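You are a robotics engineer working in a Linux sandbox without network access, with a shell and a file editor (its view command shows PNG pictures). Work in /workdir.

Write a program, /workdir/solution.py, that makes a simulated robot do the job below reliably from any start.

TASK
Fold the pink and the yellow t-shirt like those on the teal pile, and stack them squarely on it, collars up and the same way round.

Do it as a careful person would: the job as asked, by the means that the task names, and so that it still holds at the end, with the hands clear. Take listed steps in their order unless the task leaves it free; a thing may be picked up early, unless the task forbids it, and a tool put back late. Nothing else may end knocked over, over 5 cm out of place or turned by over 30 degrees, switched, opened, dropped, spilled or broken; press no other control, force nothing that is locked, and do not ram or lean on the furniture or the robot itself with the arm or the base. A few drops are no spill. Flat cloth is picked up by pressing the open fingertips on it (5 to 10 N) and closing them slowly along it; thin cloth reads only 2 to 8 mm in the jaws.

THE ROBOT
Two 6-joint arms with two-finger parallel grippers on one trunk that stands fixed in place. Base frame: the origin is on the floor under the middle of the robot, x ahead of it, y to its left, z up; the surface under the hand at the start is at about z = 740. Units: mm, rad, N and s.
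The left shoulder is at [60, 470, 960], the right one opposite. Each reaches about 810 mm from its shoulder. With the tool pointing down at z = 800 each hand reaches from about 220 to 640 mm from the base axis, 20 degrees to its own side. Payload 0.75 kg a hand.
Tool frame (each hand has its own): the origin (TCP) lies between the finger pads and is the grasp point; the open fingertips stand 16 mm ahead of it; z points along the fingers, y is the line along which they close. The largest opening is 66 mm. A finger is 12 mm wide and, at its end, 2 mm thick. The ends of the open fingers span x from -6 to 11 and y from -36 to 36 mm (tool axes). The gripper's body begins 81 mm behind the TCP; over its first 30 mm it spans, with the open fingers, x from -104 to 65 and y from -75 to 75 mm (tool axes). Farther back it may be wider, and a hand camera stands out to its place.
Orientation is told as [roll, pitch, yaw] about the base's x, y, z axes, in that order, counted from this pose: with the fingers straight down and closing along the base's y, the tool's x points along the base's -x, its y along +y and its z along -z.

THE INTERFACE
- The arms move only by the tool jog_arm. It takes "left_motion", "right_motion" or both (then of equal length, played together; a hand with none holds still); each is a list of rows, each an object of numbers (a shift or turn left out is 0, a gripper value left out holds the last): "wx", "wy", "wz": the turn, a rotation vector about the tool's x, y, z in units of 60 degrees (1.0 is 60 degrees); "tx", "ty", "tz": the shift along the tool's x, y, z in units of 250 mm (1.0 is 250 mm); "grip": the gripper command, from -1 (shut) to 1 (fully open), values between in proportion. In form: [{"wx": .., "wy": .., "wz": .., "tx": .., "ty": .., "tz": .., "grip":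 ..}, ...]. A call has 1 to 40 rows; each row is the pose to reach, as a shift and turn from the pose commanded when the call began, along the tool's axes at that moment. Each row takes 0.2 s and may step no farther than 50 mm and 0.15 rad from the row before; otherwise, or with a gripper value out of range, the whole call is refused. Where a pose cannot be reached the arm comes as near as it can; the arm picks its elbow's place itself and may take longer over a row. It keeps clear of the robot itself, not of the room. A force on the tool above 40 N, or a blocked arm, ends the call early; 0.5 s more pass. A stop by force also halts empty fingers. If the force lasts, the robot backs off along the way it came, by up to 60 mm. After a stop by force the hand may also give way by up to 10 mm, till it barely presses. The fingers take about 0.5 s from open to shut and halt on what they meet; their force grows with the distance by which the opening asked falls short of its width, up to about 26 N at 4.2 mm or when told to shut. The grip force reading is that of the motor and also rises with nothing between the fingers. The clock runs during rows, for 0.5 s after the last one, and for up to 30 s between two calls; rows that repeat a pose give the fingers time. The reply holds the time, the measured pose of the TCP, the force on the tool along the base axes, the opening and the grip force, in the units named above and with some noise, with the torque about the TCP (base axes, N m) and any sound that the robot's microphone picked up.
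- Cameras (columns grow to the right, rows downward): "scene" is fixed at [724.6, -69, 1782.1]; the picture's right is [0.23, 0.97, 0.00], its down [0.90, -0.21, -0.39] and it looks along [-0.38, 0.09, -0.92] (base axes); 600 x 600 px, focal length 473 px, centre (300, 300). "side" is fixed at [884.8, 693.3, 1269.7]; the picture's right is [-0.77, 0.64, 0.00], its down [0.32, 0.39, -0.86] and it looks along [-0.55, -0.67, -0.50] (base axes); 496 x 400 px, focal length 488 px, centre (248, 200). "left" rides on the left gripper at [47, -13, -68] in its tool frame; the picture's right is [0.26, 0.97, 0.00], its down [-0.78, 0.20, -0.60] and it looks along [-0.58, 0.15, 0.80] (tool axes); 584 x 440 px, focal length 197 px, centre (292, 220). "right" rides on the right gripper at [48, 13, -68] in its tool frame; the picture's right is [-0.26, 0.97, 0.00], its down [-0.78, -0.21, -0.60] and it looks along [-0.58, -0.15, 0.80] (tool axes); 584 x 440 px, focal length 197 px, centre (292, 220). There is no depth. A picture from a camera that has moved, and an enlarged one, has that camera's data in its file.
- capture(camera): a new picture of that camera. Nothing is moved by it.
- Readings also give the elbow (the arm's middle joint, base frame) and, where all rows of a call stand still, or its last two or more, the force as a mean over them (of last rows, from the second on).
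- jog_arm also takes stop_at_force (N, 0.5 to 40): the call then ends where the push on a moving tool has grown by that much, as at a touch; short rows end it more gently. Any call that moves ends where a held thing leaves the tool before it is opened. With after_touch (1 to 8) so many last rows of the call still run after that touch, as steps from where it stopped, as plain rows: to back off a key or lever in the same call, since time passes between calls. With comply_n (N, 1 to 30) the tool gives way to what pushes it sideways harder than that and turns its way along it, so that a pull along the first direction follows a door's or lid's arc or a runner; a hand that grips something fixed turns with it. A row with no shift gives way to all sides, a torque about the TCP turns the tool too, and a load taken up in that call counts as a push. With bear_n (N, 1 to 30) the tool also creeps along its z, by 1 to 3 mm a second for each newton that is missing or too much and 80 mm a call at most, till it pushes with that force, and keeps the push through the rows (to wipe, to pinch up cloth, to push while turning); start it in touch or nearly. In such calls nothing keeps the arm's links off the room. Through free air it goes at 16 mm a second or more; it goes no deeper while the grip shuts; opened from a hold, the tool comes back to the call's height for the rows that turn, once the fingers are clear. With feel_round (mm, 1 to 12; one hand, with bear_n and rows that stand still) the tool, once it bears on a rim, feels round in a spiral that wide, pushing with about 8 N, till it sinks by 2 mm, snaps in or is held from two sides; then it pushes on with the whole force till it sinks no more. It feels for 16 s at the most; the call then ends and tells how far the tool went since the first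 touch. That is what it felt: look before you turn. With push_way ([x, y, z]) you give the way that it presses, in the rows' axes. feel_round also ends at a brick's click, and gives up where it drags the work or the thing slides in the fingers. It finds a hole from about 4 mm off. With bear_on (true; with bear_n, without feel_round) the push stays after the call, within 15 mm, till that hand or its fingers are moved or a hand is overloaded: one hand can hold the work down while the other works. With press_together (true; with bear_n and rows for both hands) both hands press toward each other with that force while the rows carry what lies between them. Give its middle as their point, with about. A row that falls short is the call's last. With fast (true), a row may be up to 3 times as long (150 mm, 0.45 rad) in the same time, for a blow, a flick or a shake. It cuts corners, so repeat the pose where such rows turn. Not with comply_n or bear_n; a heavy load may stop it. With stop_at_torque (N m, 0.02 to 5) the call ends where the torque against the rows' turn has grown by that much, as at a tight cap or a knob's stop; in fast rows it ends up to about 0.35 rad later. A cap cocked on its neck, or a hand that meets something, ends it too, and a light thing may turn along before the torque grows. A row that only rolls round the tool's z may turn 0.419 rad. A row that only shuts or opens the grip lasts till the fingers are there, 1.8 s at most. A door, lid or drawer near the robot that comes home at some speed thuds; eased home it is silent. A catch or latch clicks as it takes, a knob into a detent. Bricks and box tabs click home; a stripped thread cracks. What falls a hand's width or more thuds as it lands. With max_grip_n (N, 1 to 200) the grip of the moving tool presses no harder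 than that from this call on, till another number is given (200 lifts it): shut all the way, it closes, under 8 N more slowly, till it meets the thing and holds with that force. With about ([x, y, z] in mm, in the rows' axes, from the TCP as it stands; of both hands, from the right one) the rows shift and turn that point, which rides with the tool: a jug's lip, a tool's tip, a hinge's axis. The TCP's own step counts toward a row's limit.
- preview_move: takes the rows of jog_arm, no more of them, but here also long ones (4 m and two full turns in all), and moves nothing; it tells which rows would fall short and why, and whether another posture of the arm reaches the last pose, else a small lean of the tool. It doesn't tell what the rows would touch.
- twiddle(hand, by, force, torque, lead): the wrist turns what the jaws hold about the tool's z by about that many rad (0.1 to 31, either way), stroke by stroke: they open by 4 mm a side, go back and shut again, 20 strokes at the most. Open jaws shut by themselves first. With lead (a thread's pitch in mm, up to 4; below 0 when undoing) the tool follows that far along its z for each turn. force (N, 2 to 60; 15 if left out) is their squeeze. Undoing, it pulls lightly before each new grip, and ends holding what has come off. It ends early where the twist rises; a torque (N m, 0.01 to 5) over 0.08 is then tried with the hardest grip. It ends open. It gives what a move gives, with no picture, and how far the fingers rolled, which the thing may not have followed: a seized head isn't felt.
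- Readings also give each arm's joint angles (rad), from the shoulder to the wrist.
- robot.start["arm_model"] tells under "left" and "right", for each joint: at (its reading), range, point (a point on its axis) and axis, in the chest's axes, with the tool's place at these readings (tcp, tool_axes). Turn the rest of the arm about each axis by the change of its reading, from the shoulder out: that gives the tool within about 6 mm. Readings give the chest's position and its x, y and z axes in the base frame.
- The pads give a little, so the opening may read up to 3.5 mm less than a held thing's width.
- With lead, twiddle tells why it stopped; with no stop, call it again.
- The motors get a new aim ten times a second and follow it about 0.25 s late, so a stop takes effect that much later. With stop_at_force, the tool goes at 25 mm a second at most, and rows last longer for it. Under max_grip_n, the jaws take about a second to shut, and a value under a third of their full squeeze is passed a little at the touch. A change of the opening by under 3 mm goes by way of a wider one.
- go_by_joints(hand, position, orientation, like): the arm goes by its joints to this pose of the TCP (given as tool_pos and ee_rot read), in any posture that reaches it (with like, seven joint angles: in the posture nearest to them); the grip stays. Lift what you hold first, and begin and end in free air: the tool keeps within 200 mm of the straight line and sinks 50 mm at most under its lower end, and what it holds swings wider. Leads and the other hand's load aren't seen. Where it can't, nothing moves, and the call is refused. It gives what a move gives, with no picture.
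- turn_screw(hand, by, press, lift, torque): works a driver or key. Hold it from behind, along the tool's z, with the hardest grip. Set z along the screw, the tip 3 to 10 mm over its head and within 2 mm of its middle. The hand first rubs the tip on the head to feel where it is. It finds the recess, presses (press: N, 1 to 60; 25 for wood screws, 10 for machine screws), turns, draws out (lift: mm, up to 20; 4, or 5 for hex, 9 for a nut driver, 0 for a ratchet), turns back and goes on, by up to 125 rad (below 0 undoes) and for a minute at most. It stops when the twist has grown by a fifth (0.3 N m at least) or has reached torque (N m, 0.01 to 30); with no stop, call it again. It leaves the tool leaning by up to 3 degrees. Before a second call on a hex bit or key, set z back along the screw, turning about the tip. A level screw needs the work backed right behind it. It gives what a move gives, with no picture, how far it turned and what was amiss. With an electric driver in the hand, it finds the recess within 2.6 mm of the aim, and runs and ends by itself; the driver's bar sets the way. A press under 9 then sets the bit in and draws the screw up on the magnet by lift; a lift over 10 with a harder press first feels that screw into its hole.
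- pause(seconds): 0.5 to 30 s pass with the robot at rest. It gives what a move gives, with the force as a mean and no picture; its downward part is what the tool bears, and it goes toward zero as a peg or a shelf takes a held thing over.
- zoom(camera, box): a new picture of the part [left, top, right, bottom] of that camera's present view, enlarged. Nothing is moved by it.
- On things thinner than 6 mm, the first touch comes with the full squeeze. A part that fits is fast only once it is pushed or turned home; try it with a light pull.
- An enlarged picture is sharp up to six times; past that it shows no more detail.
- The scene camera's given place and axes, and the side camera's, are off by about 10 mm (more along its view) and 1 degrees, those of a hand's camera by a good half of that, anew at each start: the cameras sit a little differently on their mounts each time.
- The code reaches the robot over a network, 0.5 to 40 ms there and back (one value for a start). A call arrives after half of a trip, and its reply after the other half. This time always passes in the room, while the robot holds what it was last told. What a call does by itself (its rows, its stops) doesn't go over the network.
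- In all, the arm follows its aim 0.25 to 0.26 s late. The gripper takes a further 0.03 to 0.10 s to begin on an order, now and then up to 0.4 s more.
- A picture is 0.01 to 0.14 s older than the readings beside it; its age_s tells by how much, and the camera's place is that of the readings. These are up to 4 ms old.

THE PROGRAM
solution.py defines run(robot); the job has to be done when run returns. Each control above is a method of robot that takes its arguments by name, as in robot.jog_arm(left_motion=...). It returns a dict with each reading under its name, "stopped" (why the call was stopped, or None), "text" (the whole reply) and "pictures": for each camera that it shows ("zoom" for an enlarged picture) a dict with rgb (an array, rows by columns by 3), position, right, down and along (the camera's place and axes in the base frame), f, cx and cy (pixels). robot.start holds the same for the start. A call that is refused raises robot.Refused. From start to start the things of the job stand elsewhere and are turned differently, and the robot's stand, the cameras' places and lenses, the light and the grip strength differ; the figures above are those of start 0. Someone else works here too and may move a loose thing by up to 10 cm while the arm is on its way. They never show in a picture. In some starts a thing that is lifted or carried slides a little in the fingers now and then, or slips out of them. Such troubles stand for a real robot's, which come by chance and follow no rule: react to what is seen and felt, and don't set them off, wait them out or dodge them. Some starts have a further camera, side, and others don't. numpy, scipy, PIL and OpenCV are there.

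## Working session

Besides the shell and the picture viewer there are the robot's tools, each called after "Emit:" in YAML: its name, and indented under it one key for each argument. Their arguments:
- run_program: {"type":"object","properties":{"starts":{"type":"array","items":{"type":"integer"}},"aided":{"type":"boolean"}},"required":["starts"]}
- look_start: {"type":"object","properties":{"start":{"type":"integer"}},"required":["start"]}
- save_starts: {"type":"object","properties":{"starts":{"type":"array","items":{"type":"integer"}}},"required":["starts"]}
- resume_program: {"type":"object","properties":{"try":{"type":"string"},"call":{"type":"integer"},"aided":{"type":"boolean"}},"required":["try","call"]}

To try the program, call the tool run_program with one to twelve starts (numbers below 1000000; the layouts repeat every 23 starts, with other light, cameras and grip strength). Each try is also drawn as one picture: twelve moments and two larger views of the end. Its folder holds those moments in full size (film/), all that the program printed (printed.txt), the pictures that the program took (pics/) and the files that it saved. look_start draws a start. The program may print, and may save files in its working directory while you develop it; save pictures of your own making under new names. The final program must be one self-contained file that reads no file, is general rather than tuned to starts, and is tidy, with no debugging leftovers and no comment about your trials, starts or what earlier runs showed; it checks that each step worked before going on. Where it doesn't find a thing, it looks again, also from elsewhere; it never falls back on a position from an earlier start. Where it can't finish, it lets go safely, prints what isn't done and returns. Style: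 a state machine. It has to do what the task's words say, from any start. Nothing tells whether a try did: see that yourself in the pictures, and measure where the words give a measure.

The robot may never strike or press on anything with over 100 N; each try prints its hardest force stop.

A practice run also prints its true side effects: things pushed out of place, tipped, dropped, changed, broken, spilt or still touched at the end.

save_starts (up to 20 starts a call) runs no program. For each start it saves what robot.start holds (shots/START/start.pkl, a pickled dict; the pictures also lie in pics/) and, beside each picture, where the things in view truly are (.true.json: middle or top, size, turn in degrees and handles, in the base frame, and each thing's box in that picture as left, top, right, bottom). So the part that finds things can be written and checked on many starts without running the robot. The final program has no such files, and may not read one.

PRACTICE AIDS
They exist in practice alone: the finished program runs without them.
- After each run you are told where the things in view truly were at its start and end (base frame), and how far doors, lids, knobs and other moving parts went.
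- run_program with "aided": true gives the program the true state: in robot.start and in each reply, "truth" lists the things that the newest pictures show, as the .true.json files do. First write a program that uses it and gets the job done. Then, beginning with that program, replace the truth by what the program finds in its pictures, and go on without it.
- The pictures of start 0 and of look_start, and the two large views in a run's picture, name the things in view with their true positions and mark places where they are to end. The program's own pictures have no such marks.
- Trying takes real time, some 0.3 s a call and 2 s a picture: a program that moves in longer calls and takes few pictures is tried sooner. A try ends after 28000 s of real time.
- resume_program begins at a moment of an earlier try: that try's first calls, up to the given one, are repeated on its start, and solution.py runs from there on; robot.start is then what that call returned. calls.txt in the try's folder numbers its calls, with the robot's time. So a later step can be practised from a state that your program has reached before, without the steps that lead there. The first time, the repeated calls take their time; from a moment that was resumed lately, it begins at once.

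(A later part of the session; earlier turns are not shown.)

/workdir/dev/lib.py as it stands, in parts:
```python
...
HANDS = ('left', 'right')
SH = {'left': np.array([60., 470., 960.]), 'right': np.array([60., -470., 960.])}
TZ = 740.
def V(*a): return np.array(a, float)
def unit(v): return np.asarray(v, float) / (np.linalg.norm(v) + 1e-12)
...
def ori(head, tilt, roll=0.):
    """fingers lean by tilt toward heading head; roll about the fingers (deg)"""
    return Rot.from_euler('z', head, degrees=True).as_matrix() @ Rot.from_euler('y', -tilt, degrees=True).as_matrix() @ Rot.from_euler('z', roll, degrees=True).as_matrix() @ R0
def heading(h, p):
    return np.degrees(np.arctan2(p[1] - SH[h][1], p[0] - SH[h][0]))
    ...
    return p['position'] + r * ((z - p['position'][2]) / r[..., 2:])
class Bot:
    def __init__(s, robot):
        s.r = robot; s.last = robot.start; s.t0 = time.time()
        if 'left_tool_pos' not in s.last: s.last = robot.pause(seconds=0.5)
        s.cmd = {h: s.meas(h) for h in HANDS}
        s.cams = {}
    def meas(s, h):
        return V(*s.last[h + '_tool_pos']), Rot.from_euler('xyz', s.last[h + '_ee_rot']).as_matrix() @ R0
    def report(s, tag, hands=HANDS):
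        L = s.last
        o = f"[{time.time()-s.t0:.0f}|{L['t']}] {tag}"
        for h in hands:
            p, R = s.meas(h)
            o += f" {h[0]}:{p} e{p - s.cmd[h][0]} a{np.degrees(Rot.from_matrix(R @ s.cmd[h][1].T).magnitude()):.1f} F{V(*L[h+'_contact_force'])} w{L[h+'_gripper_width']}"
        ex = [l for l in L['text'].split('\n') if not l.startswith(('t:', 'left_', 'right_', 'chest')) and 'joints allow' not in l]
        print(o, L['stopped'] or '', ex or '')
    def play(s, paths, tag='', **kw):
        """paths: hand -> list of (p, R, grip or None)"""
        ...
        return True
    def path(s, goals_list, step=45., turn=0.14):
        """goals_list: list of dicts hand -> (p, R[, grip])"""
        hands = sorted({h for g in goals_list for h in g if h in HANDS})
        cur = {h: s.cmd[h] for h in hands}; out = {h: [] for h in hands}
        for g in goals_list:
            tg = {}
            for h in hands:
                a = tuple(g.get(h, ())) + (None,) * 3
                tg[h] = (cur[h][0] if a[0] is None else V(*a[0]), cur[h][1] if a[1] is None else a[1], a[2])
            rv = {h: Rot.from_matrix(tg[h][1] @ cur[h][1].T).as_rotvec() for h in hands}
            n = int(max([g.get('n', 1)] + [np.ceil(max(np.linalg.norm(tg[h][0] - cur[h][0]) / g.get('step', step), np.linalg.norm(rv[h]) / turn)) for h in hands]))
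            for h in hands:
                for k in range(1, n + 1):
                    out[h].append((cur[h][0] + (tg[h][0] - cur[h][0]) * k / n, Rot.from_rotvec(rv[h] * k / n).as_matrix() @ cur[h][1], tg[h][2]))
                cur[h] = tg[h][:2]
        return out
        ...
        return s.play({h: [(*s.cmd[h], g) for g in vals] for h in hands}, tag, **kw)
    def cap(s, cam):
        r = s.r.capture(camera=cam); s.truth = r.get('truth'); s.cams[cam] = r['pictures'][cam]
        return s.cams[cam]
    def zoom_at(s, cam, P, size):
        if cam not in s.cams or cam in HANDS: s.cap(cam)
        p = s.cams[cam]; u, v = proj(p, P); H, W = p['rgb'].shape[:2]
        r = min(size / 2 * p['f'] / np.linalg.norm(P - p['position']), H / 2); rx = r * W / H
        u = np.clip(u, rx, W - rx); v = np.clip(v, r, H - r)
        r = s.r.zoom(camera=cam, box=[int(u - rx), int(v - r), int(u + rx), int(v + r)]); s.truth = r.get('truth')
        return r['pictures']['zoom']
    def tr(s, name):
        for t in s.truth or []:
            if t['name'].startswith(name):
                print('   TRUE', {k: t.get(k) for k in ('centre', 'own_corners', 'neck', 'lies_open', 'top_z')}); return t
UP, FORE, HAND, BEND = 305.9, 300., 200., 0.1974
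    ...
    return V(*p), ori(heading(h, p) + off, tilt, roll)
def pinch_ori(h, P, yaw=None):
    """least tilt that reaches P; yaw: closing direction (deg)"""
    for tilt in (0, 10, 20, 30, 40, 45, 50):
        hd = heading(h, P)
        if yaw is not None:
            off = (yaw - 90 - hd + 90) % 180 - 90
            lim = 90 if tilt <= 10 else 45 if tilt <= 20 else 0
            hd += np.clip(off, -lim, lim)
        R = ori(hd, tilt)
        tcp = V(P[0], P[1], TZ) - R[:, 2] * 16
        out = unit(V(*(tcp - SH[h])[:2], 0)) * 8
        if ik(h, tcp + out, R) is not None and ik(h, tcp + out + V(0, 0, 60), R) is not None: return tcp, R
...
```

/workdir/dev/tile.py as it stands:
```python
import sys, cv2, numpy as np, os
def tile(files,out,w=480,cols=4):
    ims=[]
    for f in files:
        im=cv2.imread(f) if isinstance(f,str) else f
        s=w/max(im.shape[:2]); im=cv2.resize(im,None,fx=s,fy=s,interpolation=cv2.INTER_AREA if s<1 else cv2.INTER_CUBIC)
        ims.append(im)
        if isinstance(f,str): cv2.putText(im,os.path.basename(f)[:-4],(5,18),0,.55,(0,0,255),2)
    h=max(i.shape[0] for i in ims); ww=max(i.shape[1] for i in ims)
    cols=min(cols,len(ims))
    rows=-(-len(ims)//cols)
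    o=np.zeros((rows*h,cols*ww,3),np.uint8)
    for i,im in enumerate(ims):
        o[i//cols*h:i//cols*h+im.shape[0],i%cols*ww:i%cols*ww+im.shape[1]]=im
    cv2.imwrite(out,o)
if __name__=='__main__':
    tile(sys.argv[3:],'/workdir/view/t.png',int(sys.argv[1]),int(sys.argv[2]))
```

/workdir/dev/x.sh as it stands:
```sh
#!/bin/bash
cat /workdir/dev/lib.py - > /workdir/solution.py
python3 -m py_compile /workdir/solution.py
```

View /workdir/view/t.png

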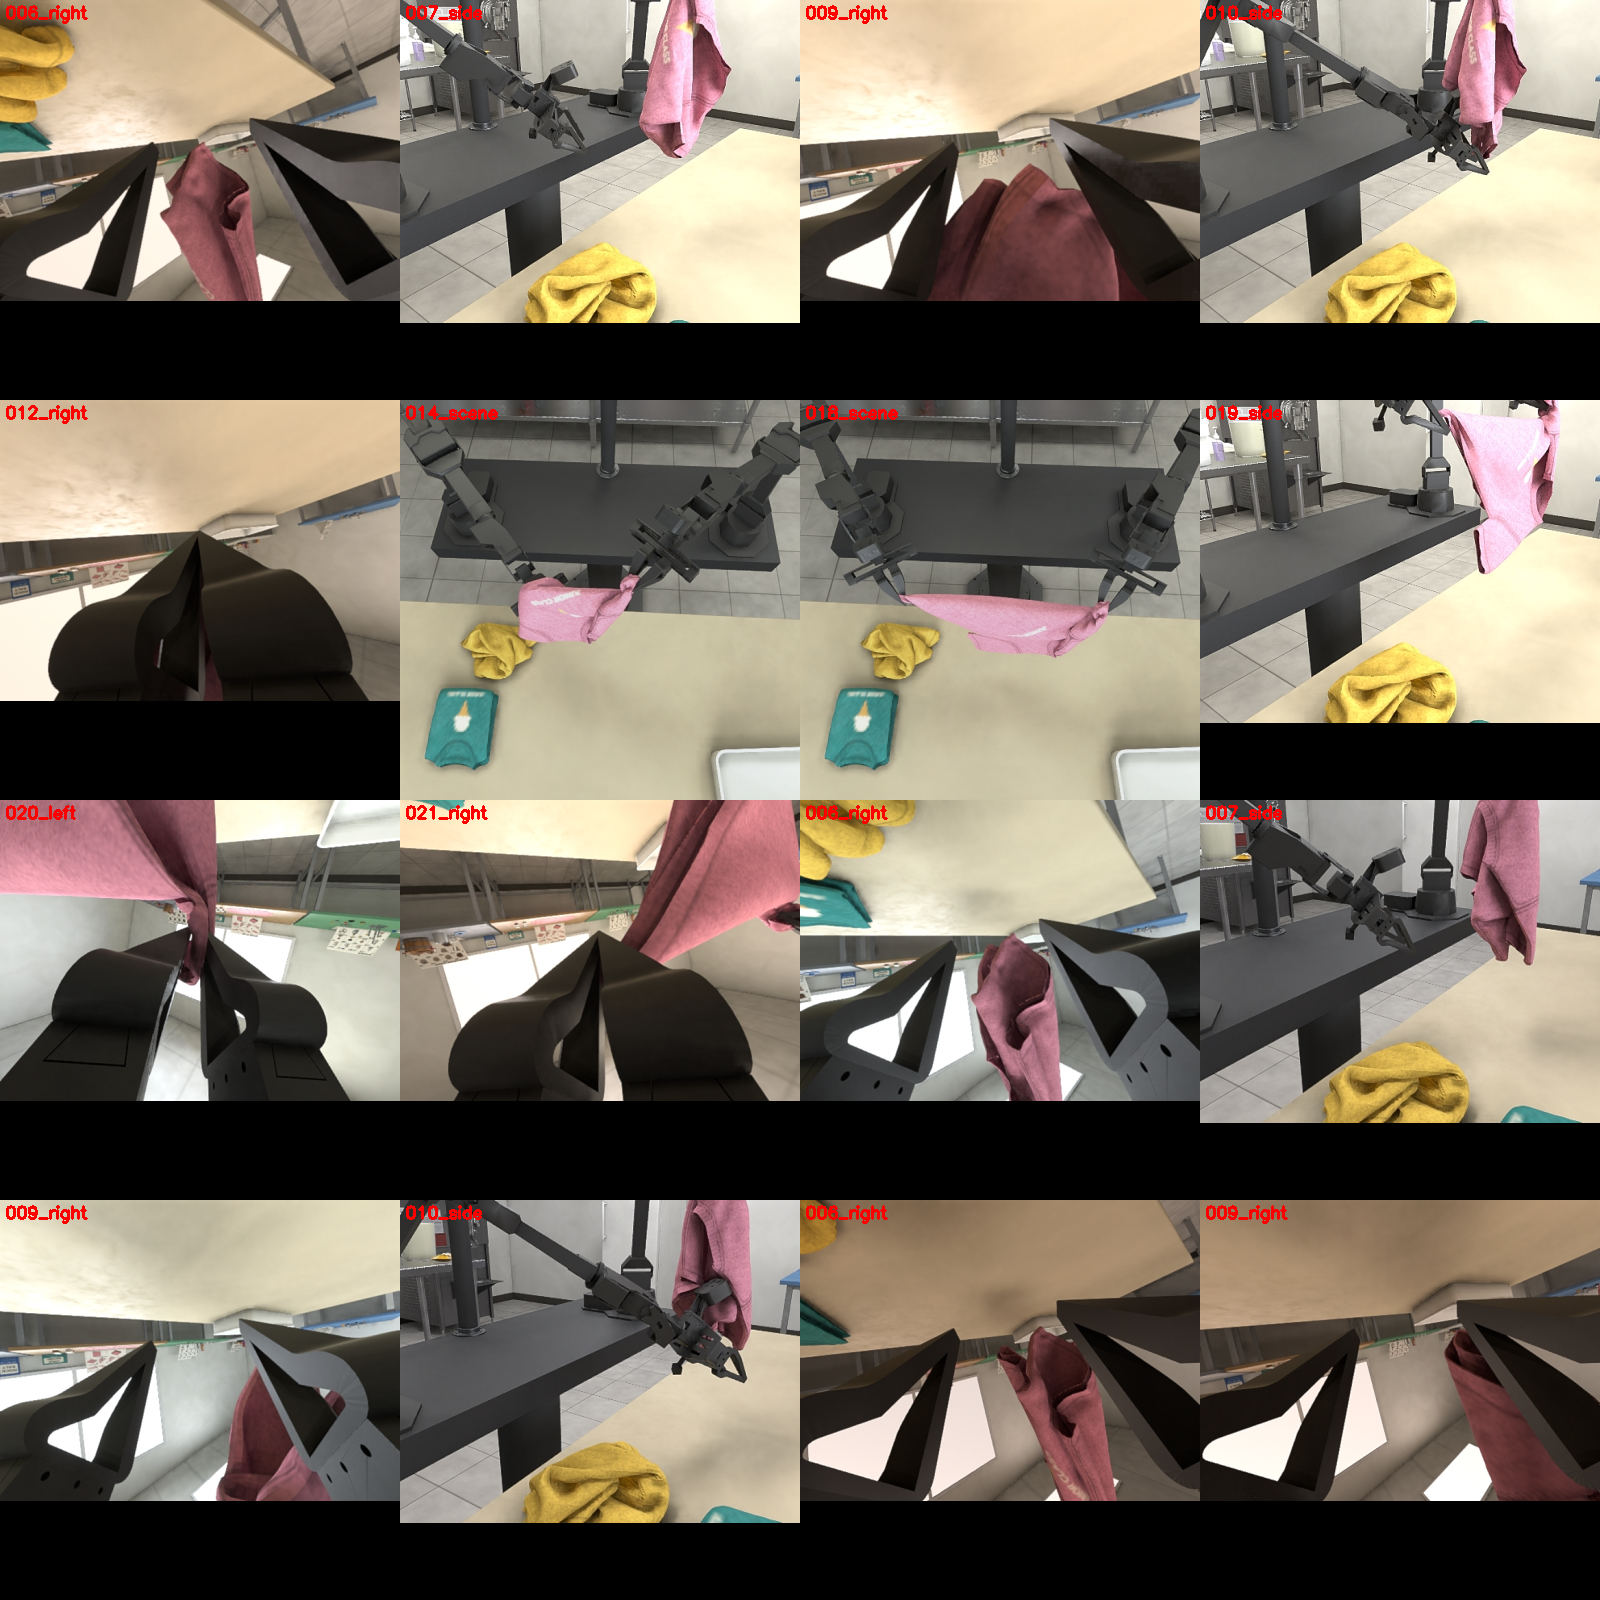

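```bash
cd /workdir; python3 - <<'E'
s=open('dev/lib.py').read()
a=s.index("    def path(s"); b=s.index("    def cap(s")
s=s[:a]+'''    def path(s, goals_list, step, turn):
        hands = sorted({h for g in goals_list for h in g if h in HANDS})
        cur = {h: s.cmd[h] for h in hands}; out = {h: [] for h in hands}
        for g in goals_list:
            u = np.linspace(0, 1, 41); P = {}; Q = {}; G = {}; cost = np.full(40, 1e-6)
            for h in hands:
                a = tuple(g.get(h, ())) + (None,) * 3
                p1 = cur[h][0] if a[0] is None else V(*a[0])
                R1 = lean(h, p1, cur[h][1] if a[1] is None else a[1])
                P[h] = cur[h][0] + u[:, None] * (p1 - cur[h][0]); G[h] = a[2]
                Rs = Slerp([0, 1], Rot.from_matrix([cur[h][1], R1]))(u).as_matrix()
                Q[h] = Rot.from_matrix([Rs[0]] + [lean(h, p, R) for p, R in zip(P[h][1:], Rs[1:])])
                cost = np.maximum(cost, np.maximum(np.linalg.norm(p1 - cur[h][0]) / 40 / g.get('step', step), (Q[h][1:] * Q[h][:-1].inv()).magnitude() / g.get('turn', turn)))
            c = np.r_[0, np.cumsum(cost)]; n = int(max(g.get('n', 1), np.ceil(c[-1])))
            t = np.clip(np.interp(np.arange(1, n + 1) / n * c[-1], c, u), 0, 1)
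            for h in hands:
                Rs = Slerp(u, Q[h])(t).as_matrix()
                out[h] += [(P[h][0] + k * (P[h][-1] - P[h][0]), R, G[h]) for k, R in zip(t, Rs)]
                cur[h] = out[h][-1][:2]
        return out
    def go(s, *goals, tag='', step=70., turn=.28, **kw):
        return s.play(s.path(goals, step, turn), tag, fast=True, **kw)
    def grip(s, hands, vals, tag='grip', **kw):
        return s.play({h: [(s.cmd[h][0] + V(0, 0, .6 * (i % 2)-.6), s.cmd[h][1], g) for i, g in enumerate(vals)] for h in hands}, tag, **kw)
'''+s[b:]
s=s.replace("print(o, L","log(o, L").replace("print('   TRUE'","log('   TRUE'").replace("w{L[h+'_gripper_width']}\"","w{L[h+'_gripper_width']} q{L[h+'_joint angles'][4:]}\"")
s=s.replace("class Bot:","def log(*a):\n    with open('log.txt', 'a') as f: print(*a, file=f)\nclass Bot:")
s=s.replace("        s.cams = {}\n","        s.cams = dict(robot.start.get('pictures', {})); s.cams.pop('zoom', 0); s.truth = robot.start.get('truth')\n")
s=s[:s.index("def pinch_ori")]+'''
def reachable(h, p, z, slack=0.):
    w = np.asarray(p, float) - z * HAND - SH[h]
    r = np.hypot(w[..., 0], w[..., 1]) + slack; d = np.hypot(r, w[..., 2])
    aim = np.arctan2(r, w[..., 2])
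    q2 = aim - np.arccos(np.clip((UP**2 + d * d - FORE**2) / (2 * UP * d), -1, 1)) - BEND
    fa = aim + np.arccos(np.clip((FORE**2 + d * d - UP**2) / (2 * FORE * d), -1, 1))
    zr = (z[..., 0] * w[..., 0] + z[..., 1] * w[..., 1]) / r
    return (d < 597) & (q2 < 1.2) & (zr * np.cos(fa) - z[..., 2] * np.sin(fa) > .17)
LEANS = np.radians(sorted(np.arange(-90, 110, .5), key=abs))
def lean(h, p, R):
    o = unit(V(*(p - SH[h])[:2], 0))
    rots = Rot.from_rotvec(LEANS[:, None] * V(o[1], -o[0], 0))
    ok = np.flatnonzero(reachable(h, p, rots.apply(R[:, 2])))
    if not len(ok): log('UNREACHABLE', h, p); return R
    return rots[int(ok[0])].as_matrix() @ R
def pinch_ori(h, P, yaw=None, z=TZ):
    """least tilt that reaches P; yaw: closing direction (deg)"""
    for tilt in range(0, 53, 2):
        hd = heading(h, P)
        if yaw is not None:
            off = (yaw - 90 - hd + 90) % 180 - 90
            lim = np.interp(tilt, [0, 20, 35, 46], [90, 60, 40, 0])
            hd += np.clip(off, -lim, lim)
        R = ori(hd, tilt)
        tcp = V(P[0], P[1], z) - R[:, 2] * 16
        if reachable(h, tcp, R[:, 2], 3): return tcp, R
def pinch(b, pts, press=3., rows=4, opening=1):
    g = {h: pinch_ori(h, *a) for h, a in pts.items()}
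    b.go({h: (p + V(0, 0, 80), R, opening) for h, (p, R) in g.items()}, {**{h: (p + V(0, 0, 14), R) for h, (p, R) in g.items()}, 'n': 2}, {**{h: (p - V(0, 0, press), R) for h, (p, R) in g.items()}, 'n': 2}, tag='down')
    b.grip(list(g), list(np.linspace(opening, -1, rows + 1)[1:]) + [-1])
    return g
def at(h, x, y, z, g=None, tilt=0, roll=0):
    return {h: (V(x, y, z), ori(heading(h, (x, y)), tilt, roll), g)}
def both(x, w, z, y=0, g=None, tilt=0, **kw):
    return {**at('left', x, y + w, z, g, tilt), **at('right', x, y - w, z, g, tilt), **kw}
PARK = {**at('left', 200, 760, 1050, 1), **at('right', 200, -760, 1050, 1)}
'''
open('dev/lib.py','w').write(s)
E
dev/x.sh <<'E'
def run(robot):
    b=Bot(robot); t=b.tr('pink'); x0=t['centre'][0]
    k=int(x0)%2
    name,h,o,sg=(('pink','left','right',1),('yellow','right','left',-1))[k]
    t=b.tr(name)
    g=pinch(b,{h:(V(*t['own_corners'][3]),)})
    p,R=g[h]
    b.go({h:(p+V(0,0,200),R),o:PARK[o]},at(h,480,sg*300,1230),at(h,490,-sg*70,1220),{'n':3},{**at(h,540,0,950),'step':50},{**at(h,540,sg*250,775),'step':50},tag='lay')
    b.cap('scene'); b.zoom_at('scene',V(540,0,740),700); t=b.tr(name)
    g=pinch(b,{o:(V(*t['own_corners'][2]),)})
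    b.go(both(600,170,1100),both(660,200,1130),{'n':3},tag='spread')
    b.cap('scene');b.tr(name);b.cap('side');b.cap('left');b.cap('right')
    b.go(both(730,200,1000,step=50),both(560,200,800,step=50),both(430,200,765,step=50),tag='lay')
    b.grip(HANDS,[0,0])
    b.go(both(430,220,850),PARK)
    b.cap('scene'); b.zoom_at('scene',V(540,0,740),700); t=b.tr(name)
E
```

```text
(no output)
```

Emit:
run_program:
  starts: [1,2,5,7,15,17]
  aided: true

```text
start 1: the program ran to its end; ended at 37 s after 17 calls; force stops 0; side effects: none; picture: runs/007_start1/film.png
truly, at the start (base frame, mm): pink t-shirt middle [484.0, 434.0, 766.0], its own corners (two of the hem, then the upper outer ends) [[498.0, 422.0, 741.0], [487.0, 488.0, 741.0], [480.0, 529.0, 745.0], [519.0, 342.0, 741.0]], the middle of its top edge [525.0, 542.0, 741.0], 24% lying open; yellow t-shirt middle [427.0, -356.0, 766.0], its own corners (two of the hem, then the upper outer ends) [[413.0, -344.0, 741.0], [424.0, -410.0, 741.0], [431.0, -451.0, 745.0], [392.0, -264.0, 741.0]], the middle of its top edge [386.0, -464.0, 741.0], 24% lying open
truly, at the end (base frame, mm): pink t-shirt middle [453.0, -19.0, 751.0], its own corners (two of the hem, then the upper outer ends) [[605.0, 37.0, 744.0], [495.0, -154.0, 746.0], [418.0, -142.0, 745.0], [428.0, 183.0, 759.0]], the middle of its top edge [540.0, -7.0, 761.0], 40% lying open; yellow t-shirt middle [427.0, -356.0, 766.0], its own corners (two of the hem, then the upper outer ends) [[413.0, -344.0, 741.0], [424.0, -410.0, 741.0], [431.0, -451.0, 745.0], [392.0, -264.0, 741.0]], the middle of its top edge [386.0, -464.0, 741.0], 24% lying open

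start 2: the program ran to its end; ended at 39 s after 17 calls; force stops 0; side effects: none; picture: runs/007_start2/film.png
truly, at the start (base frame, mm): pink t-shirt middle [501.0, 382.0, 766.0], its own corners (two of the hem, then the upper outer ends) [[520.0, 378.0, 741.0], [479.0, 431.0, 741.0], [453.0, 464.0, 745.0], [576.0, 316.0, 741.0]], the middle of its top edge [487.0, 496.0, 741.0], 24% lying open; yellow t-shirt middle [427.0, -301.0, 766.0], its own corners (two of the hem, then the upper outer ends) [[416.0, -285.0, 741.0], [412.0, -352.0, 741.0], [409.0, -394.0, 745.0], [414.0, -202.0, 741.0]], the middle of its top edge [362.0, -396.0, 741.0], 24% lying open
truly, at the end (base frame, mm): pink t-shirt middle [501.0, 382.0, 766.0], its own corners (two of the hem, then the upper outer ends) [[520.0, 378.0, 741.0], [479.0, 431.0, 741.0], [453.0, 464.0, 745.0], [576.0, 316.0, 741.0]], the middle of its top edge [487.0, 496.0, 741.0], 24% lying open; yellow t-shirt middle [469.0, -5.0, 747.0], its own corners (two of the hem, then the upper outer ends) [[631.0, -132.0, 742.0], [681.0, 138.0, 749.0], [426.0, 185.0, 750.0], [398.0, -206.0, 760.0]], the middle of its top edge [324.0, 23.0, 761.0], 75% lying open

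start 5: the program ran to its end; ended at 39 s after 17 calls; force stops 0; side effects: none; picture: runs/007_start5/film.png
truly, at the start (base frame, mm): pink t-shirt middle [487.0, 393.0, 766.0], its own corners (two of the hem, then the upper outer ends) [[503.0, 382.0, 741.0], [484.0, 446.0, 741.0], [472.0, 486.0, 745.0], [533.0, 305.0, 741.0]], the middle of its top edge [515.0, 504.0, 741.0], 24% lying open; yellow t-shirt middle [421.0, -310.0, 766.0], its own corners (two of the hem, then the upper outer ends) [[406.0, -299.0, 741.0], [421.0, -364.0, 741.0], [431.0, -405.0, 745.0], [380.0, -220.0, 741.0]], the middle of its top edge [386.0, -420.0, 741.0], 24% lying open
truly, at the end (base frame, mm): pink t-shirt middle [487.0, 393.0, 766.0], its own corners (two of the hem, then the upper outer ends) [[503.0, 382.0, 741.0], [484.0, 446.0, 741.0], [472.0, 486.0, 745.0], [533.0, 305.0, 741.0]], the middle of its top edge [515.0, 504.0, 741.0], 24% lying open; yellow t-shirt middle [457.0, -44.0, 749.0], its own corners (two of the hem, then the upper outer ends) [[653.0, -114.0, 752.0], [543.0, 162.0, 748.0], [437.0, 139.0, 741.0], [438.0, -224.0, 767.0]], the middle of its top edge [421.0, -45.0, 742.0], 54% lying open

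start 7: the program ran to its end; ended at 35 s after 17 calls; force stops 0; side effects: none; picture: runs/007_start7/film.png
truly, at the start (base frame, mm): pink t-shirt middle [518.0, 436.0, 766.0], its own corners (two of the hem, then the upper outer ends) [[535.0, 426.0, 741.0], [511.0, 489.0, 741.0], [496.0, 528.0, 745.0], [570.0, 351.0, 741.0]], the middle of its top edge [538.0, 549.0, 741.0], 24% lying open; yellow t-shirt middle [496.0, -322.0, 766.0], its own corners (two of the hem, then the upper outer ends) [[481.0, -310.0, 741.0], [493.0, -376.0, 741.0], [502.0, -417.0, 745.0], [459.0, -230.0, 741.0]], the middle of its top edge [456.0, -431.0, 741.0], 24% lying open
truly, at the end (base frame, mm): pink t-shirt middle [486.0, 35.0, 748.0], its own corners (two of the hem, then the upper outer ends) [[522.0, 183.0, 742.0], [572.0, -87.0, 742.0], [438.0, -186.0, 741.0], [423.0, 200.0, 760.0]], the middle of its top edge [523.0, 15.0, 763.0], 48% lying open; yellow t-shirt middle [496.0, -322.0, 766.0], its own corners (two of the hem, then the upper outer ends) [[481.0, -310.0, 741.0], [493.0, -376.0, 741.0], [502.0, -417.0, 745.0], [458.0, -229.0, 741.0]], the middle of its top edge [456.0, -431.0, 741.0], 24% lying open

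start 15: the program ran to its end; ended at 39 s after 17 calls; force stops 0; side effects: none; picture: runs/007_start15/film.png
truly, at the start (base frame, mm): pink t-shirt middle [441.0, 371.0, 766.0], its own corners (two of the hem, then the upper outer ends) [[460.0, 367.0, 741.0], [418.0, 419.0, 741.0], [392.0, 452.0, 745.0], [516.0, 306.0, 741.0]], the middle of its top edge [426.0, 485.0, 741.0], 24% lying open; yellow t-shirt middle [434.0, -359.0, 766.0], its own corners (two of the hem, then the upper outer ends) [[421.0, -346.0, 741.0], [427.0, -413.0, 741.0], [432.0, -454.0, 745.0], [406.0, -264.0, 741.0]], the middle of its top edge [386.0, -463.0, 741.0], 24% lying open
truly, at the end (base frame, mm): pink t-shirt middle [441.0, 371.0, 766.0], its own corners (two of the hem, then the upper outer ends) [[460.0, 367.0, 741.0], [418.0, 419.0, 741.0], [392.0, 452.0, 745.0], [516.0, 306.0, 741.0]], the middle of its top edge [426.0, 485.0, 741.0], 24% lying open; yellow t-shirt middle [451.0, 65.0, 750.0], its own corners (two of the hem, then the upper outer ends) [[609.0, -59.0, 752.0], [564.0, 233.0, 746.0], [445.0, 209.0, 747.0], [423.0, -95.0, 758.0]], the middle of its top edge [449.0, 46.0, 742.0], 49% lying open

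start 17: the program ran to its end; ended at 35 s after 17 calls; force stops 0; side effects: none; picture: runs/007_start17/film.png
truly, at the start (base frame, mm): pink t-shirt middle [454.0, 297.0, 766.0], its own corners (two of the hem, then the upper outer ends) [[470.0, 287.0, 741.0], [448.0, 350.0, 741.0], [433.0, 390.0, 745.0], [505.0, 212.0, 741.0]], the middle of its top edge [476.0, 410.0, 741.0], 24% lying open; yellow t-shirt middle [421.0, -415.0, 766.0], its own corners (two of the hem, then the upper outer ends) [[407.0, -403.0, 741.0], [417.0, -469.0, 741.0], [424.0, -510.0, 745.0], [388.0, -322.0, 741.0]], the middle of its top edge [378.0, -522.0, 741.0], 24% lying open
truly, at the end (base frame, mm): pink t-shirt middle [476.0, 41.0, 749.0], its own corners (two of the hem, then the upper outer ends) [[514.0, 231.0, 743.0], [540.0, -40.0, 742.0], [427.0, -203.0, 741.0], [410.0, 208.0, 764.0]], the middle of its top edge [469.0, -10.0, 764.0], 49% lying open; yellow t-shirt middle [421.0, -415.0, 766.0], its own corners (two of the hem, then the upper outer ends) [[407.0, -403.0, 741.0], [417.0, -469.0, 741.0], [424.0, -510.0, 745.0], [388.0, -322.0, 741.0]], the middle of its top edge [378.0, -522.0, 741.0], 24% lying open
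```

```bash
cd /workdir; cat runs/007_start1/log.txt; tail -qn2 runs/007*/log.txt; python3 dev/tile.py 400 4 $(ls runs/007_start*/pics/*zoom.png)
```

```text
   TRUE {'centre': [484.0, 434.0, 766.0], 'own_corners': [[498.0, 422.0, 741.0], [487.0, 488.0, 741.0], [480.0, 529.0, 745.0], [519.0, 342.0, 741.0]], 'neck': [525.0, 542.0, 741.0], 'lies_open': 0.24, 'top_z': 813.0}
   TRUE {'centre': [484.0, 434.0, 766.0], 'own_corners': [[498.0, 422.0, 741.0], [487.0, 488.0, 741.0], [480.0, 529.0, 745.0], [519.0, 342.0, 741.0]], 'neck': [525.0, 542.0, 741.0], 'lies_open': 0.24, 'top_z': 813.0}
[5|2.0] down l:[520.  338.9 759.4] e[ 1.  -3.1  6.4] a0.4 F[-6.9  1.1  5.9] w65.8 q[0.002, 0.89, 0.005]  
[49|9.9] grip l:[522.9 342.  759.4] e[3.9 0.  7. ] a0.8 F[-7.7  3.4  7.1] w8.6 q[-0.002, 0.887, 0.003]  
[104|18.2] lay l:[543.3 245.  780.4] e[ 3.3 -5.   5.4] a0.9 F[ 1.7 -0.5  3.1] w5.3 q[0.0, 1.084, 0.003] r:[ 198.8 -757.7 1037.5] e[ -1.2   2.3 -12.5] a2.3 F[-2.2  6.  -1.5] w65.9 q[0.021, 1.511, -0.019]  
   TRUE {'centre': [527.0, 84.0, 760.0], 'own_corners': [[444.0, 27.0, 746.0], [501.0, 39.0, 741.0], [508.0, -20.0, 741.0], [545.0, 242.0, 764.0]], 'neck': [638.0, 75.0, 748.0], 'lies_open': 0.31, 'top_z': 800.0}
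[133|22.1] down r:[508.  -17.  764.6] e[ 2.3  5.4 11.9] a1.1 F[-5.6 -5.3  8.1] w65.8 q[0.005, 1.129, 0.005]  
[156|24.9] grip r:[506.5 -13.6 765. ] e[ 0.8  8.8 12.9] a1.5 F[3.3 3.7 6.1] w8.9 q[0.007, 1.119, 0.0]  
[182|27.8] spread l:[ 642.4  162.2 1128.1] e[-17.6 -37.8  -1.9] a3.8 F[ 2.3 -9.9  3.3] w5.7 q[0.014, 1.11, 0.003] r:[ 638.8 -164.5 1127.2] e[-21.2  35.5  -2.8] a4.4 F[-18.   -0.8  -8.2] w8.6 q[0.037, 1.11, -0.01]  
   TRUE {'centre': [666.0, -38.0, 1090.0], 'own_corners': [[697.0, -3.0, 930.0], [686.0, -149.0, 1031.0], [650.0, -160.0, 1103.0], [653.0, 153.0, 1122.0]], 'neck': [724.0, -29.0, 1060.0], 'lies_open': 0.22, 'top_z': 1154.0}
[211|30.8] lay l:[423.5 166.6 767.7] e[ -6.5 -33.4   2.7] a2.7 F[  8.8 -20.3  -3.8] w5.8 q[0.026, 0.859, 0.007] r:[ 419.4 -167.4  769.7] e[-10.6  32.6   4.7] a3.6 F[ 8.2 19.5 -2.8] w8.6 q[0.047, 0.841, -0.01]  
[231|33.8] grip l:[432.7 199.1 761.9] e[ 2.7 -0.9 -3.1] a0.4 F[ 8.2 -6.  -1.3] w32.9 q[-0.007, 0.867, 0.009] r:[ 431.6 -196.7  767.3] e[1.6 3.3 2.3] a1.1 F[3.9 1.7 0.2] w32.7 q[0.017, 0.859, -0.005]  
[236|36.5]  l:[ 197.7  755.  1040. ] e[ -2.3  -5.  -10. ] a1.8 F[-2.7 -6.9 -4.4] w65.5 q[0.021, 1.508, -0.024] r:[ 199.7 -755.3 1034.7] e[ -0.3   4.7 -15.3] a2.2 F[-4.1  4.9 -3.9] w65.4 q[0.023, 1.499, -0.021]  
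   TRUE {'centre': [453.0, -19.0, 751.0], 'own_corners': [[605.0, 37.0, 744.0], [495.0, -154.0, 746.0], [418.0, -142.0, 745.0], [428.0, 183.0, 759.0]], 'neck': [540.0, -7.0, 761.0], 'lies_open': 0.4, 'top_z': 783.0}
[236|36.5]  l:[ 197.7  755.  1040. ] e[ -2.3  -5.  -10. ] a1.8 F[-2.7 -6.9 -4.4] w65.5 q[0.021, 1.508, -0.024] r:[ 199.7 -755.3 1034.7] e[ -0.3   4.7 -15.3] a2.2 F[-4.1  4.9 -3.9] w65.4 q[0.023, 1.499, -0.021]  
   TRUE {'centre': [453.0, -19.0, 751.0], 'own_corners': [[605.0, 37.0, 744.0], [495.0, -154.0, 746.0], [418.0, -142.0, 745.0], [428.0, 183.0, 759.0]], 'neck': [540.0, -7.0, 761.0], 'lies_open': 0.4, 'top_z': 783.0}
[230|39.3]  l:[ 199.6  753.9 1038.8] e[ -0.4  -6.1 -11.2] a2.1 F[-3.  -7.9 -4.8] w65.7 q[0.016, 1.515, -0.012] r:[ 196.2 -755.7 1037.8] e[ -3.8   4.3 -12.2] a2.6 F[-3.7  7.5 -4.7] w65.8 q[0.021, 1.52, -0.023]  
   TRUE {'centre': [451.0, 65.0, 750.0], 'own_corners': [[609.0, -59.0, 752.0], [564.0, 233.0, 746.0], [445.0, 209.0, 747.0], [423.0, -95.0, 758.0]], 'neck': [449.0, 46.0, 742.0], 'lies_open': 0.49, 'top_z': 781.0}
[191|35.2]  l:[ 199.   754.5 1043.6] e[-1.  -5.5 -6.4] a1.9 F[-3.9 -6.5 -3.6] w65.9 q[0.019, 1.527, -0.014] r:[ 195.8 -754.8 1035.2] e[ -4.2   5.2 -14.8] a2.3 F[-3.   5.7 -3.9] w65.8 q[0.017, 1.506, -0.026]  
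   TRUE {'centre': [476.0, 41.0, 749.0], 'own_corners': [[514.0, 231.0, 743.0], [540.0, -40.0, 742.0], [427.0, -203.0, 741.0], [410.0, 208.0, 764.0]], 'neck': [469.0, -10.0, 764.0], 'lies_open': 0.49, 'top_z': 775.0}
[225|39.0]  l:[ 200.4  755.7 1041.5] e[ 0.4 -4.3 -8.5] a1.6 F[-3.5 -8.  -5. ] w66.1 q[0.019, 1.511, -0.012] r:[ 198.  -756.8 1034.1] e[ -2.    3.2 -15.9] a2.8 F[-3.7  7.  -5. ] w65.8 q[0.021, 1.51, -0.026]  
   TRUE {'centre': [469.0, -5.0, 747.0], 'own_corners': [[631.0, -132.0, 742.0], [681.0, 138.0, 749.0], [426.0, 185.0, 750.0], [398.0, -206.0, 760.0]], 'neck': [324.0, 23.0, 761.0], 'lies_open': 0.75, 'top_z': 773.0}
[230|38.7]  l:[ 200.9  756.8 1047.6] e[ 0.9 -3.2 -2.4] a1.4 F[-3.3 -7.1 -4.8] w65.7 q[0.019, 1.525, -0.014] r:[ 198.  -757.2 1034.5] e[ -2.    2.8 -15.5] a2.3 F[-3.7  6.4 -4.1] w65.6 q[0.023, 1.501, -0.03]  
   TRUE {'centre': [457.0, -44.0, 749.0], 'own_corners': [[653.0, -114.0, 752.0], [543.0, 162.0, 748.0], [437.0, 139.0, 741.0], [438.0, -224.0, 767.0]], 'neck': [421.0, -45.0, 742.0], 'lies_open': 0.54, 'top_z': 780.0}
[208|35.2]  l:[ 197.1  754.7 1042.5] e[-2.9 -5.3 -7.5] a1.9 F[-3.9 -6.9 -3.9] w66.0 q[0.017, 1.52, -0.021] r:[ 202.3 -759.7 1036.7] e[  2.3   0.3 -13.3] a2.2 F[-3.3  5.5 -3.8] w65.5 q[0.021, 1.51, -0.016]  
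   TRUE {'centre': [486.0, 35.0, 748.0], 'own_corners': [[522.0, 183.0, 742.0], [572.0, -87.0, 742.0], [438.0, -186.0, 741.0], [423.0, 200.0, 760.0]], 'neck': [523.0, 15.0, 763.0], 'lies_open': 0.48, 'top_z': 778.0}
```

View /workdir/view/t.png

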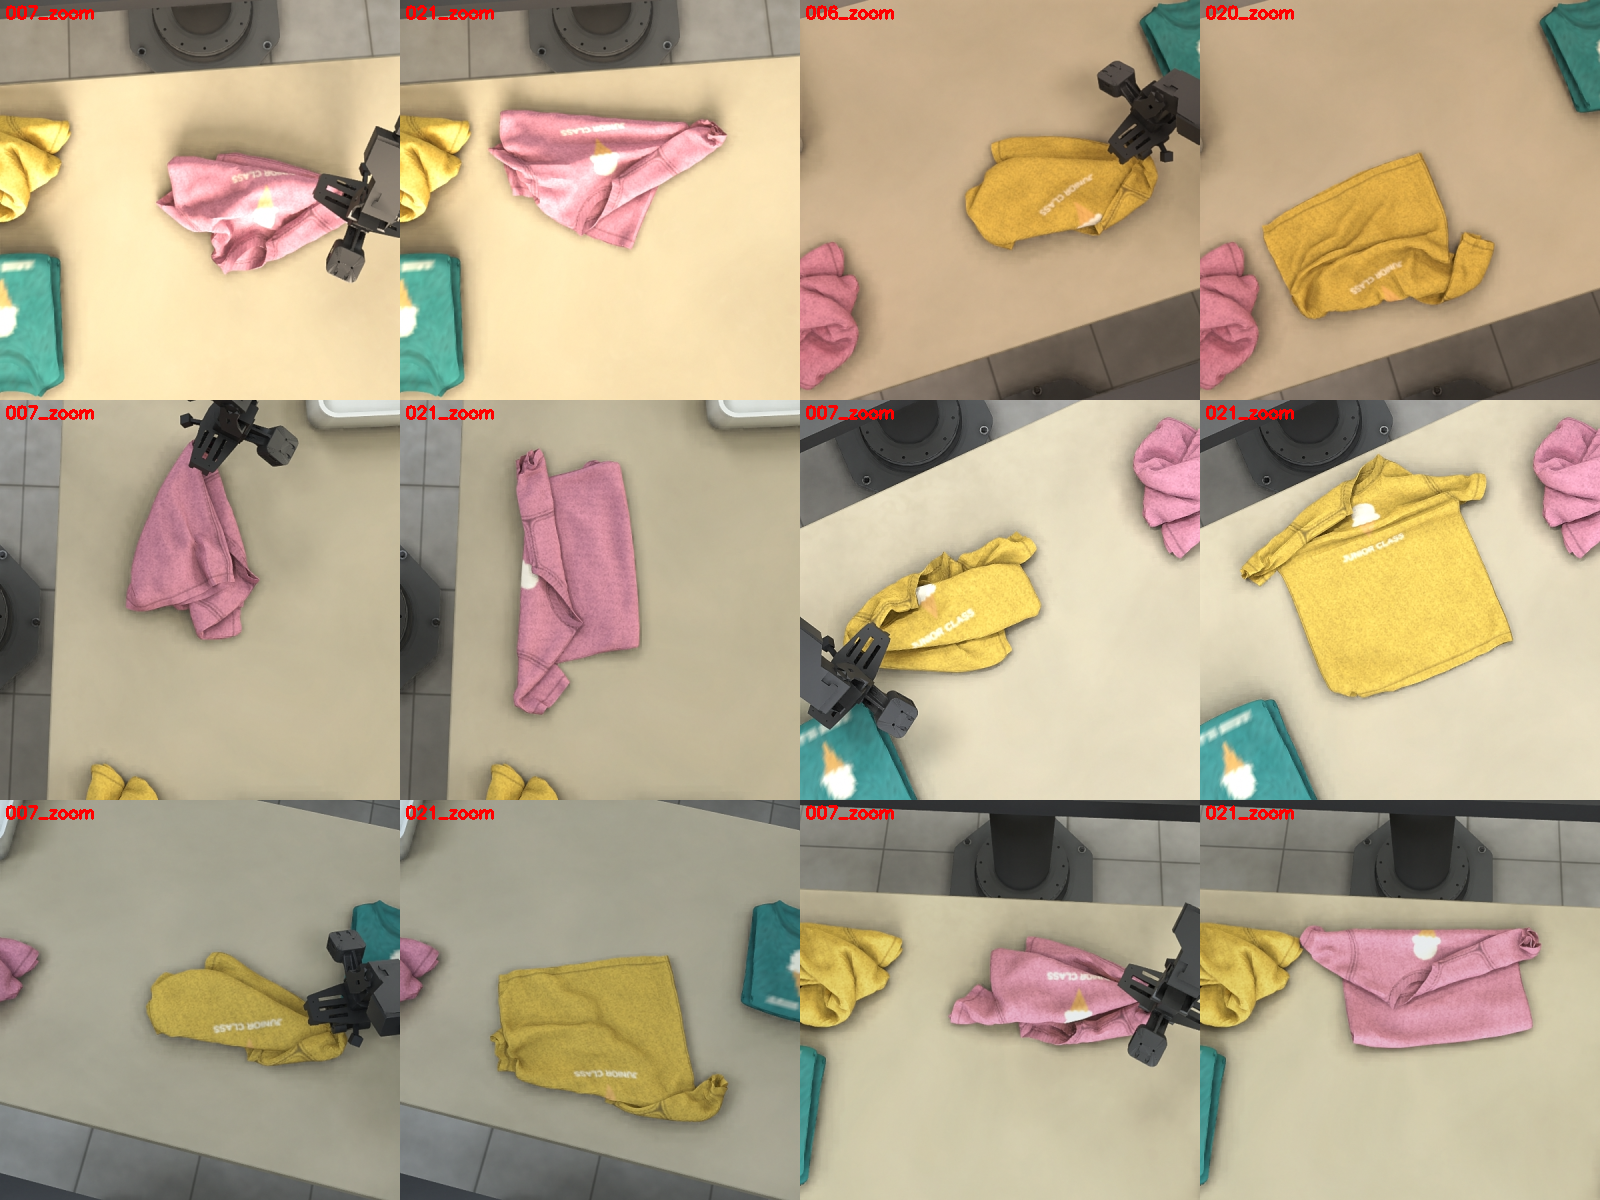

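```bash
cd /workdir; grep -h -B1 "grip" runs/007_start{2,7,5}/log.txt | cut -c1-110
dev/x.sh <<'E'
def run(robot):
    b=Bot(robot); name='yellow'; t=b.tr(name)
    A,B=V(*t['own_corners'][0]),V(*t['own_corners'][1])
    u=unit(B-A); n=V(-u[1],u[0],0)
    g=pinch(b,{'left':(B-u*12+n*12,),'right':(A+u*12+n*12,)},opening=0.1,rows=1)
    b.cap('left');b.cap('right')
    b.go(both(560,118,1000),both(600,120,1180),both(680,122,1150),{'n':3},tag='spread')
    b.cap('scene');b.tr(name);b.cap('side');b.cap('left');b.cap('right')
    b.go(both(690,122,1050,step=50),both(500,122,810,step=50),both(340,122,765,step=50),tag='lay')
    b.grip(HANDS,[-.2])
    b.go(both(340,130,850),PARK)
    b.cap('scene'); b.zoom_at('scene',V(540,0,740),600); t=b.tr(name); b.cap('side')
E
```

```text
[5|2.4] down r:[ 416.4 -197.6  760.2] e[2.4 4.4 7.2] a1.3 F[-0.4  0.   6.8] w66.4 q[0.016, 0.799, -0.007]  
[47|10.2] grip r:[ 415.1 -196.5  758.6] e[1.1 5.5 6.2] a1.3 F[-0.6 -0.6  7. ] w6.1 q[0.021, 0.796, -0.012]  
--
[117|21.8] down l:[499.4  53.8 765.6] e[ 4.2 -2.  12.6] a0.9 F[-14.1  11.6  12.4] w65.7 q[-0.005, 1.253, 0.003
[169|29.1] grip l:[499.6  51.  762.8] e[ 4.4 -4.8 10.4] a1.1 F[ 1.4 -3.1  8.3] w5.6 q[-0.007, 1.253, 0.0]  
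--
[212|35.1] lay l:[429.7 186.8 764.9] e[ -0.3 -13.2  -0.1] a1.1 F[  9.4 -12.2  -1.8] w3.1 q[0.01, 0.869, -0.003
[218|36.2] grip l:[431.1 194.2 763.5] e[ 1.1 -5.8 -1.5] a0.5 F[ 7.4 -7.5 -1.3] w33.3 q[0.002, 0.869, -0.002] r
--
[5|2.4] down l:[572.2 351.9 759.6] e[2.2 0.9 6.6] a0.5 F[-7.   2.1  7.3] w66.2 q[0.005, 1.033, -0.003]  
[48|9.9] grip l:[574.5 352.5 759.4] e[4.5 1.5 7. ] a0.7 F[ 0.8 -0.2  6.5] w8.3 q[0.002, 1.031, -0.003]  
--
[121|22.0] down r:[565.2 -92.7 759. ] e[1.9 0.3 6.3] a0.7 F[-2.4 -2.9  3. ] w65.9 q[0.009, 1.096, 0.0]  
[137|24.8] grip r:[563.9 -88.9 758.4] e[0.6 4.1 6.3] a0.6 F[-10.   -6.2   5.7] w3.7 q[0.007, 1.11, 0.002]  
--
[183|30.7] lay l:[427.9 199.2 765.8] e[-2.1 -0.8  0.8] a0.4 F[10.  -9.6 -3.8] w8.0 q[-0.002, 0.867, 0.0] r:[ 4
[197|32.4] grip l:[428.2 201.  765.1] e[-1.8  1.   0.1] a0.4 F[-8.5  5.2  2.7] w33.2 q[-0.005, 0.862, 0.0] r:[
--
[5|2.2] down r:[ 382.2 -214.8  761.4] e[2.2 5.2 8.4] a1.4 F[1.2 0.7 5.5] w65.8 q[0.017, 0.709, -0.009]  
[26|5.7] grip r:[ 382.5 -215.5  759.6] e[2.5 4.5 7.2] a1.3 F[-0.8 -1.6  5.7] w5.8 q[0.01, 0.703, -0.007]  
--
[97|17.0] down l:[517.2  54.9 762.9] e[ 6.8  1.4 10.1] a1.0 F[-5.4  3.3  8.5] w65.9 q[-0.012, 1.175, 0.005]  
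[174|29.0] grip l:[514.8  50.5 762. ] e[ 4.4 -3.   9.8] a1.0 F[-9.2  7.8  6.9] w8.0 q[-0.01, 1.169, 0.0]  
--
[216|34.8] lay l:[428.9 184.  766.1] e[ -1.1 -16.    1.1] a1.5 F[  9.3 -14.9  -3. ] w7.9 q[0.009, 0.864, -0.00
[222|35.9] grip l:[434.8 203.1 763.6] e[ 4.8  3.1 -1.4] a0.7 F[ 4.6 -3.2 -1.4] w32.7 q[-0.014, 0.866, -0.002] 
```

Emit:
resume_program:
  try: "007_start2"
  call: 17
  aided: true

```text
start 2: the program ran to its end; ended at 59 s after 15 calls; force stops 0; side effects: none; picture: runs/008_start2/film.png
truly, at the start (base frame, mm): pink t-shirt middle [501.0, 382.0, 766.0], its own corners (two of the hem, then the upper outer ends) [[520.0, 378.0, 741.0], [479.0, 431.0, 741.0], [453.0, 464.0, 745.0], [576.0, 316.0, 741.0]], the middle of its top edge [487.0, 496.0, 741.0], 24% lying open; yellow t-shirt middle [427.0, -301.0, 766.0], its own corners (two of the hem, then the upper outer ends) [[416.0, -285.0, 741.0], [412.0, -352.0, 741.0], [409.0, -394.0, 745.0], [414.0, -202.0, 741.0]], the middle of its top edge [362.0, -396.0, 741.0], 24% lying open
truly, at the end (base frame, mm): pink t-shirt middle [501.0, 382.0, 766.0], its own corners (two of the hem, then the upper outer ends) [[520.0, 378.0, 741.0], [479.0, 431.0, 741.0], [453.0, 464.0, 745.0], [576.0, 316.0, 741.0]], the middle of its top edge [487.0, 496.0, 741.0], 24% lying open; yellow t-shirt middle [497.0, -16.0, 750.0], its own corners (two of the hem, then the upper outer ends) [[371.0, -142.0, 748.0], [364.0, 134.0, 758.0], [583.0, 150.0, 755.0], [536.0, -149.0, 741.0]], the middle of its top edge [652.0, -15.0, 742.0], 67% lying open
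```

```bash
cd /workdir; cat runs/008_start2/log.txt; python3 dev/tile.py 480 4 $(ls runs/008_start*/pics/*.png)
```

```text
   TRUE {'centre': [469.0, -5.0, 747.0], 'own_corners': [[631.0, -132.0, 742.0], [681.0, 138.0, 749.0], [426.0, 185.0, 750.0], [398.0, -206.0, 760.0]], 'neck': [324.0, 23.0, 761.0], 'lies_open': 0.75, 'top_z': 773.0}
[4|43.0] down l:[667.8 142.  760.6] e[ 8.2  9.5 10. ] a1.3 F[-13.1   5.9  14.2] w35.7 q[-0.017, 0.672, -0.002] r:[ 627.9 -131.4  761.8] e[ 11.1 -10.5   9.8] a1.6 F[-12.5  -6.9  15.7] w35.8 q[-0.023, 0.963, 0.0]  
[25|48.7] grip l:[666.3 138.4 758.8] e[6.7 5.9 8.2] a1.2 F[-0.5 -1.5 10.7] w2.4 q[-0.016, 0.67, -0.002] r:[ 627.7 -126.4  761.1] e[10.9 -5.5  9.1] a1.7 F[ 4.3  4.3 12.7] w8.2 q[-0.019, 0.953, -0.002]  
[38|51.8] spread l:[ 684.5  125.6 1129.8] e[  4.5   3.6 -20.2] a2.9 F[-18.9  11.4  -6.4] w2.4 q[-0.012, 0.766, -0.014] r:[ 689.  -126.  1127.6] e[  9.   -4.  -22.4] a2.7 F[10.4  5.7  5.5] w4.5 q[-0.016, 0.77, -0.01]  
   TRUE {'centre': [698.0, -24.0, 926.0], 'own_corners': [[717.0, -118.0, 1114.0], [707.0, 103.0, 1129.0], [682.0, 143.0, 812.0], [677.0, -180.0, 802.0]], 'neck': [711.0, -45.0, 742.0], 'lies_open': 0.15, 'top_z': 1138.0}
[55|55.2] lay l:[353.4 132.  764. ] e[13.4 10.  -1. ] a1.3 F[ 8.9 -5.8  8.1] w2.4 q[-0.026, 0.834, -0.002] r:[ 358.2 -132.2  762. ] e[ 18.2 -10.2  -3. ] a1.6 F[7.  5.5 8.4] w4.2 q[-0.03, 0.831, 0.0]  
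[59|56.1] grip l:[352.1 133.3 763.2] e[12.1 11.3 -1.2] a1.3 F[ 4.5 -2.2  8.5] w25.9 q[-0.026, 0.831, 0.002] r:[ 353.1 -131.5  760.5] e[13.1 -9.5 -3.9] a1.3 F[4.4 3.9 8.2] w26.2 q[-0.024, 0.827, 0.0]  
[64|59.1]  l:[ 198.3  760.6 1049.1] e[-1.7  0.6 -0.9] a0.3 F[-4.  -7.4 -4.7] w66.0 q[-0.005, 1.52, -0.005] r:[ 200.  -758.2 1049.6] e[ 0.   1.8 -0.4] a0.3 F[-3.4  6.1 -4.9] w65.9 q[-0.005, 1.517, 0.005]  
   TRUE {'centre': [497.0, -16.0, 750.0], 'own_corners': [[371.0, -142.0, 748.0], [364.0, 134.0, 758.0], [583.0, 150.0, 755.0], [536.0, -149.0, 741.0]], 'neck': [652.0, -15.0, 742.0], 'lies_open': 0.67, 'top_z': 776.0}
```

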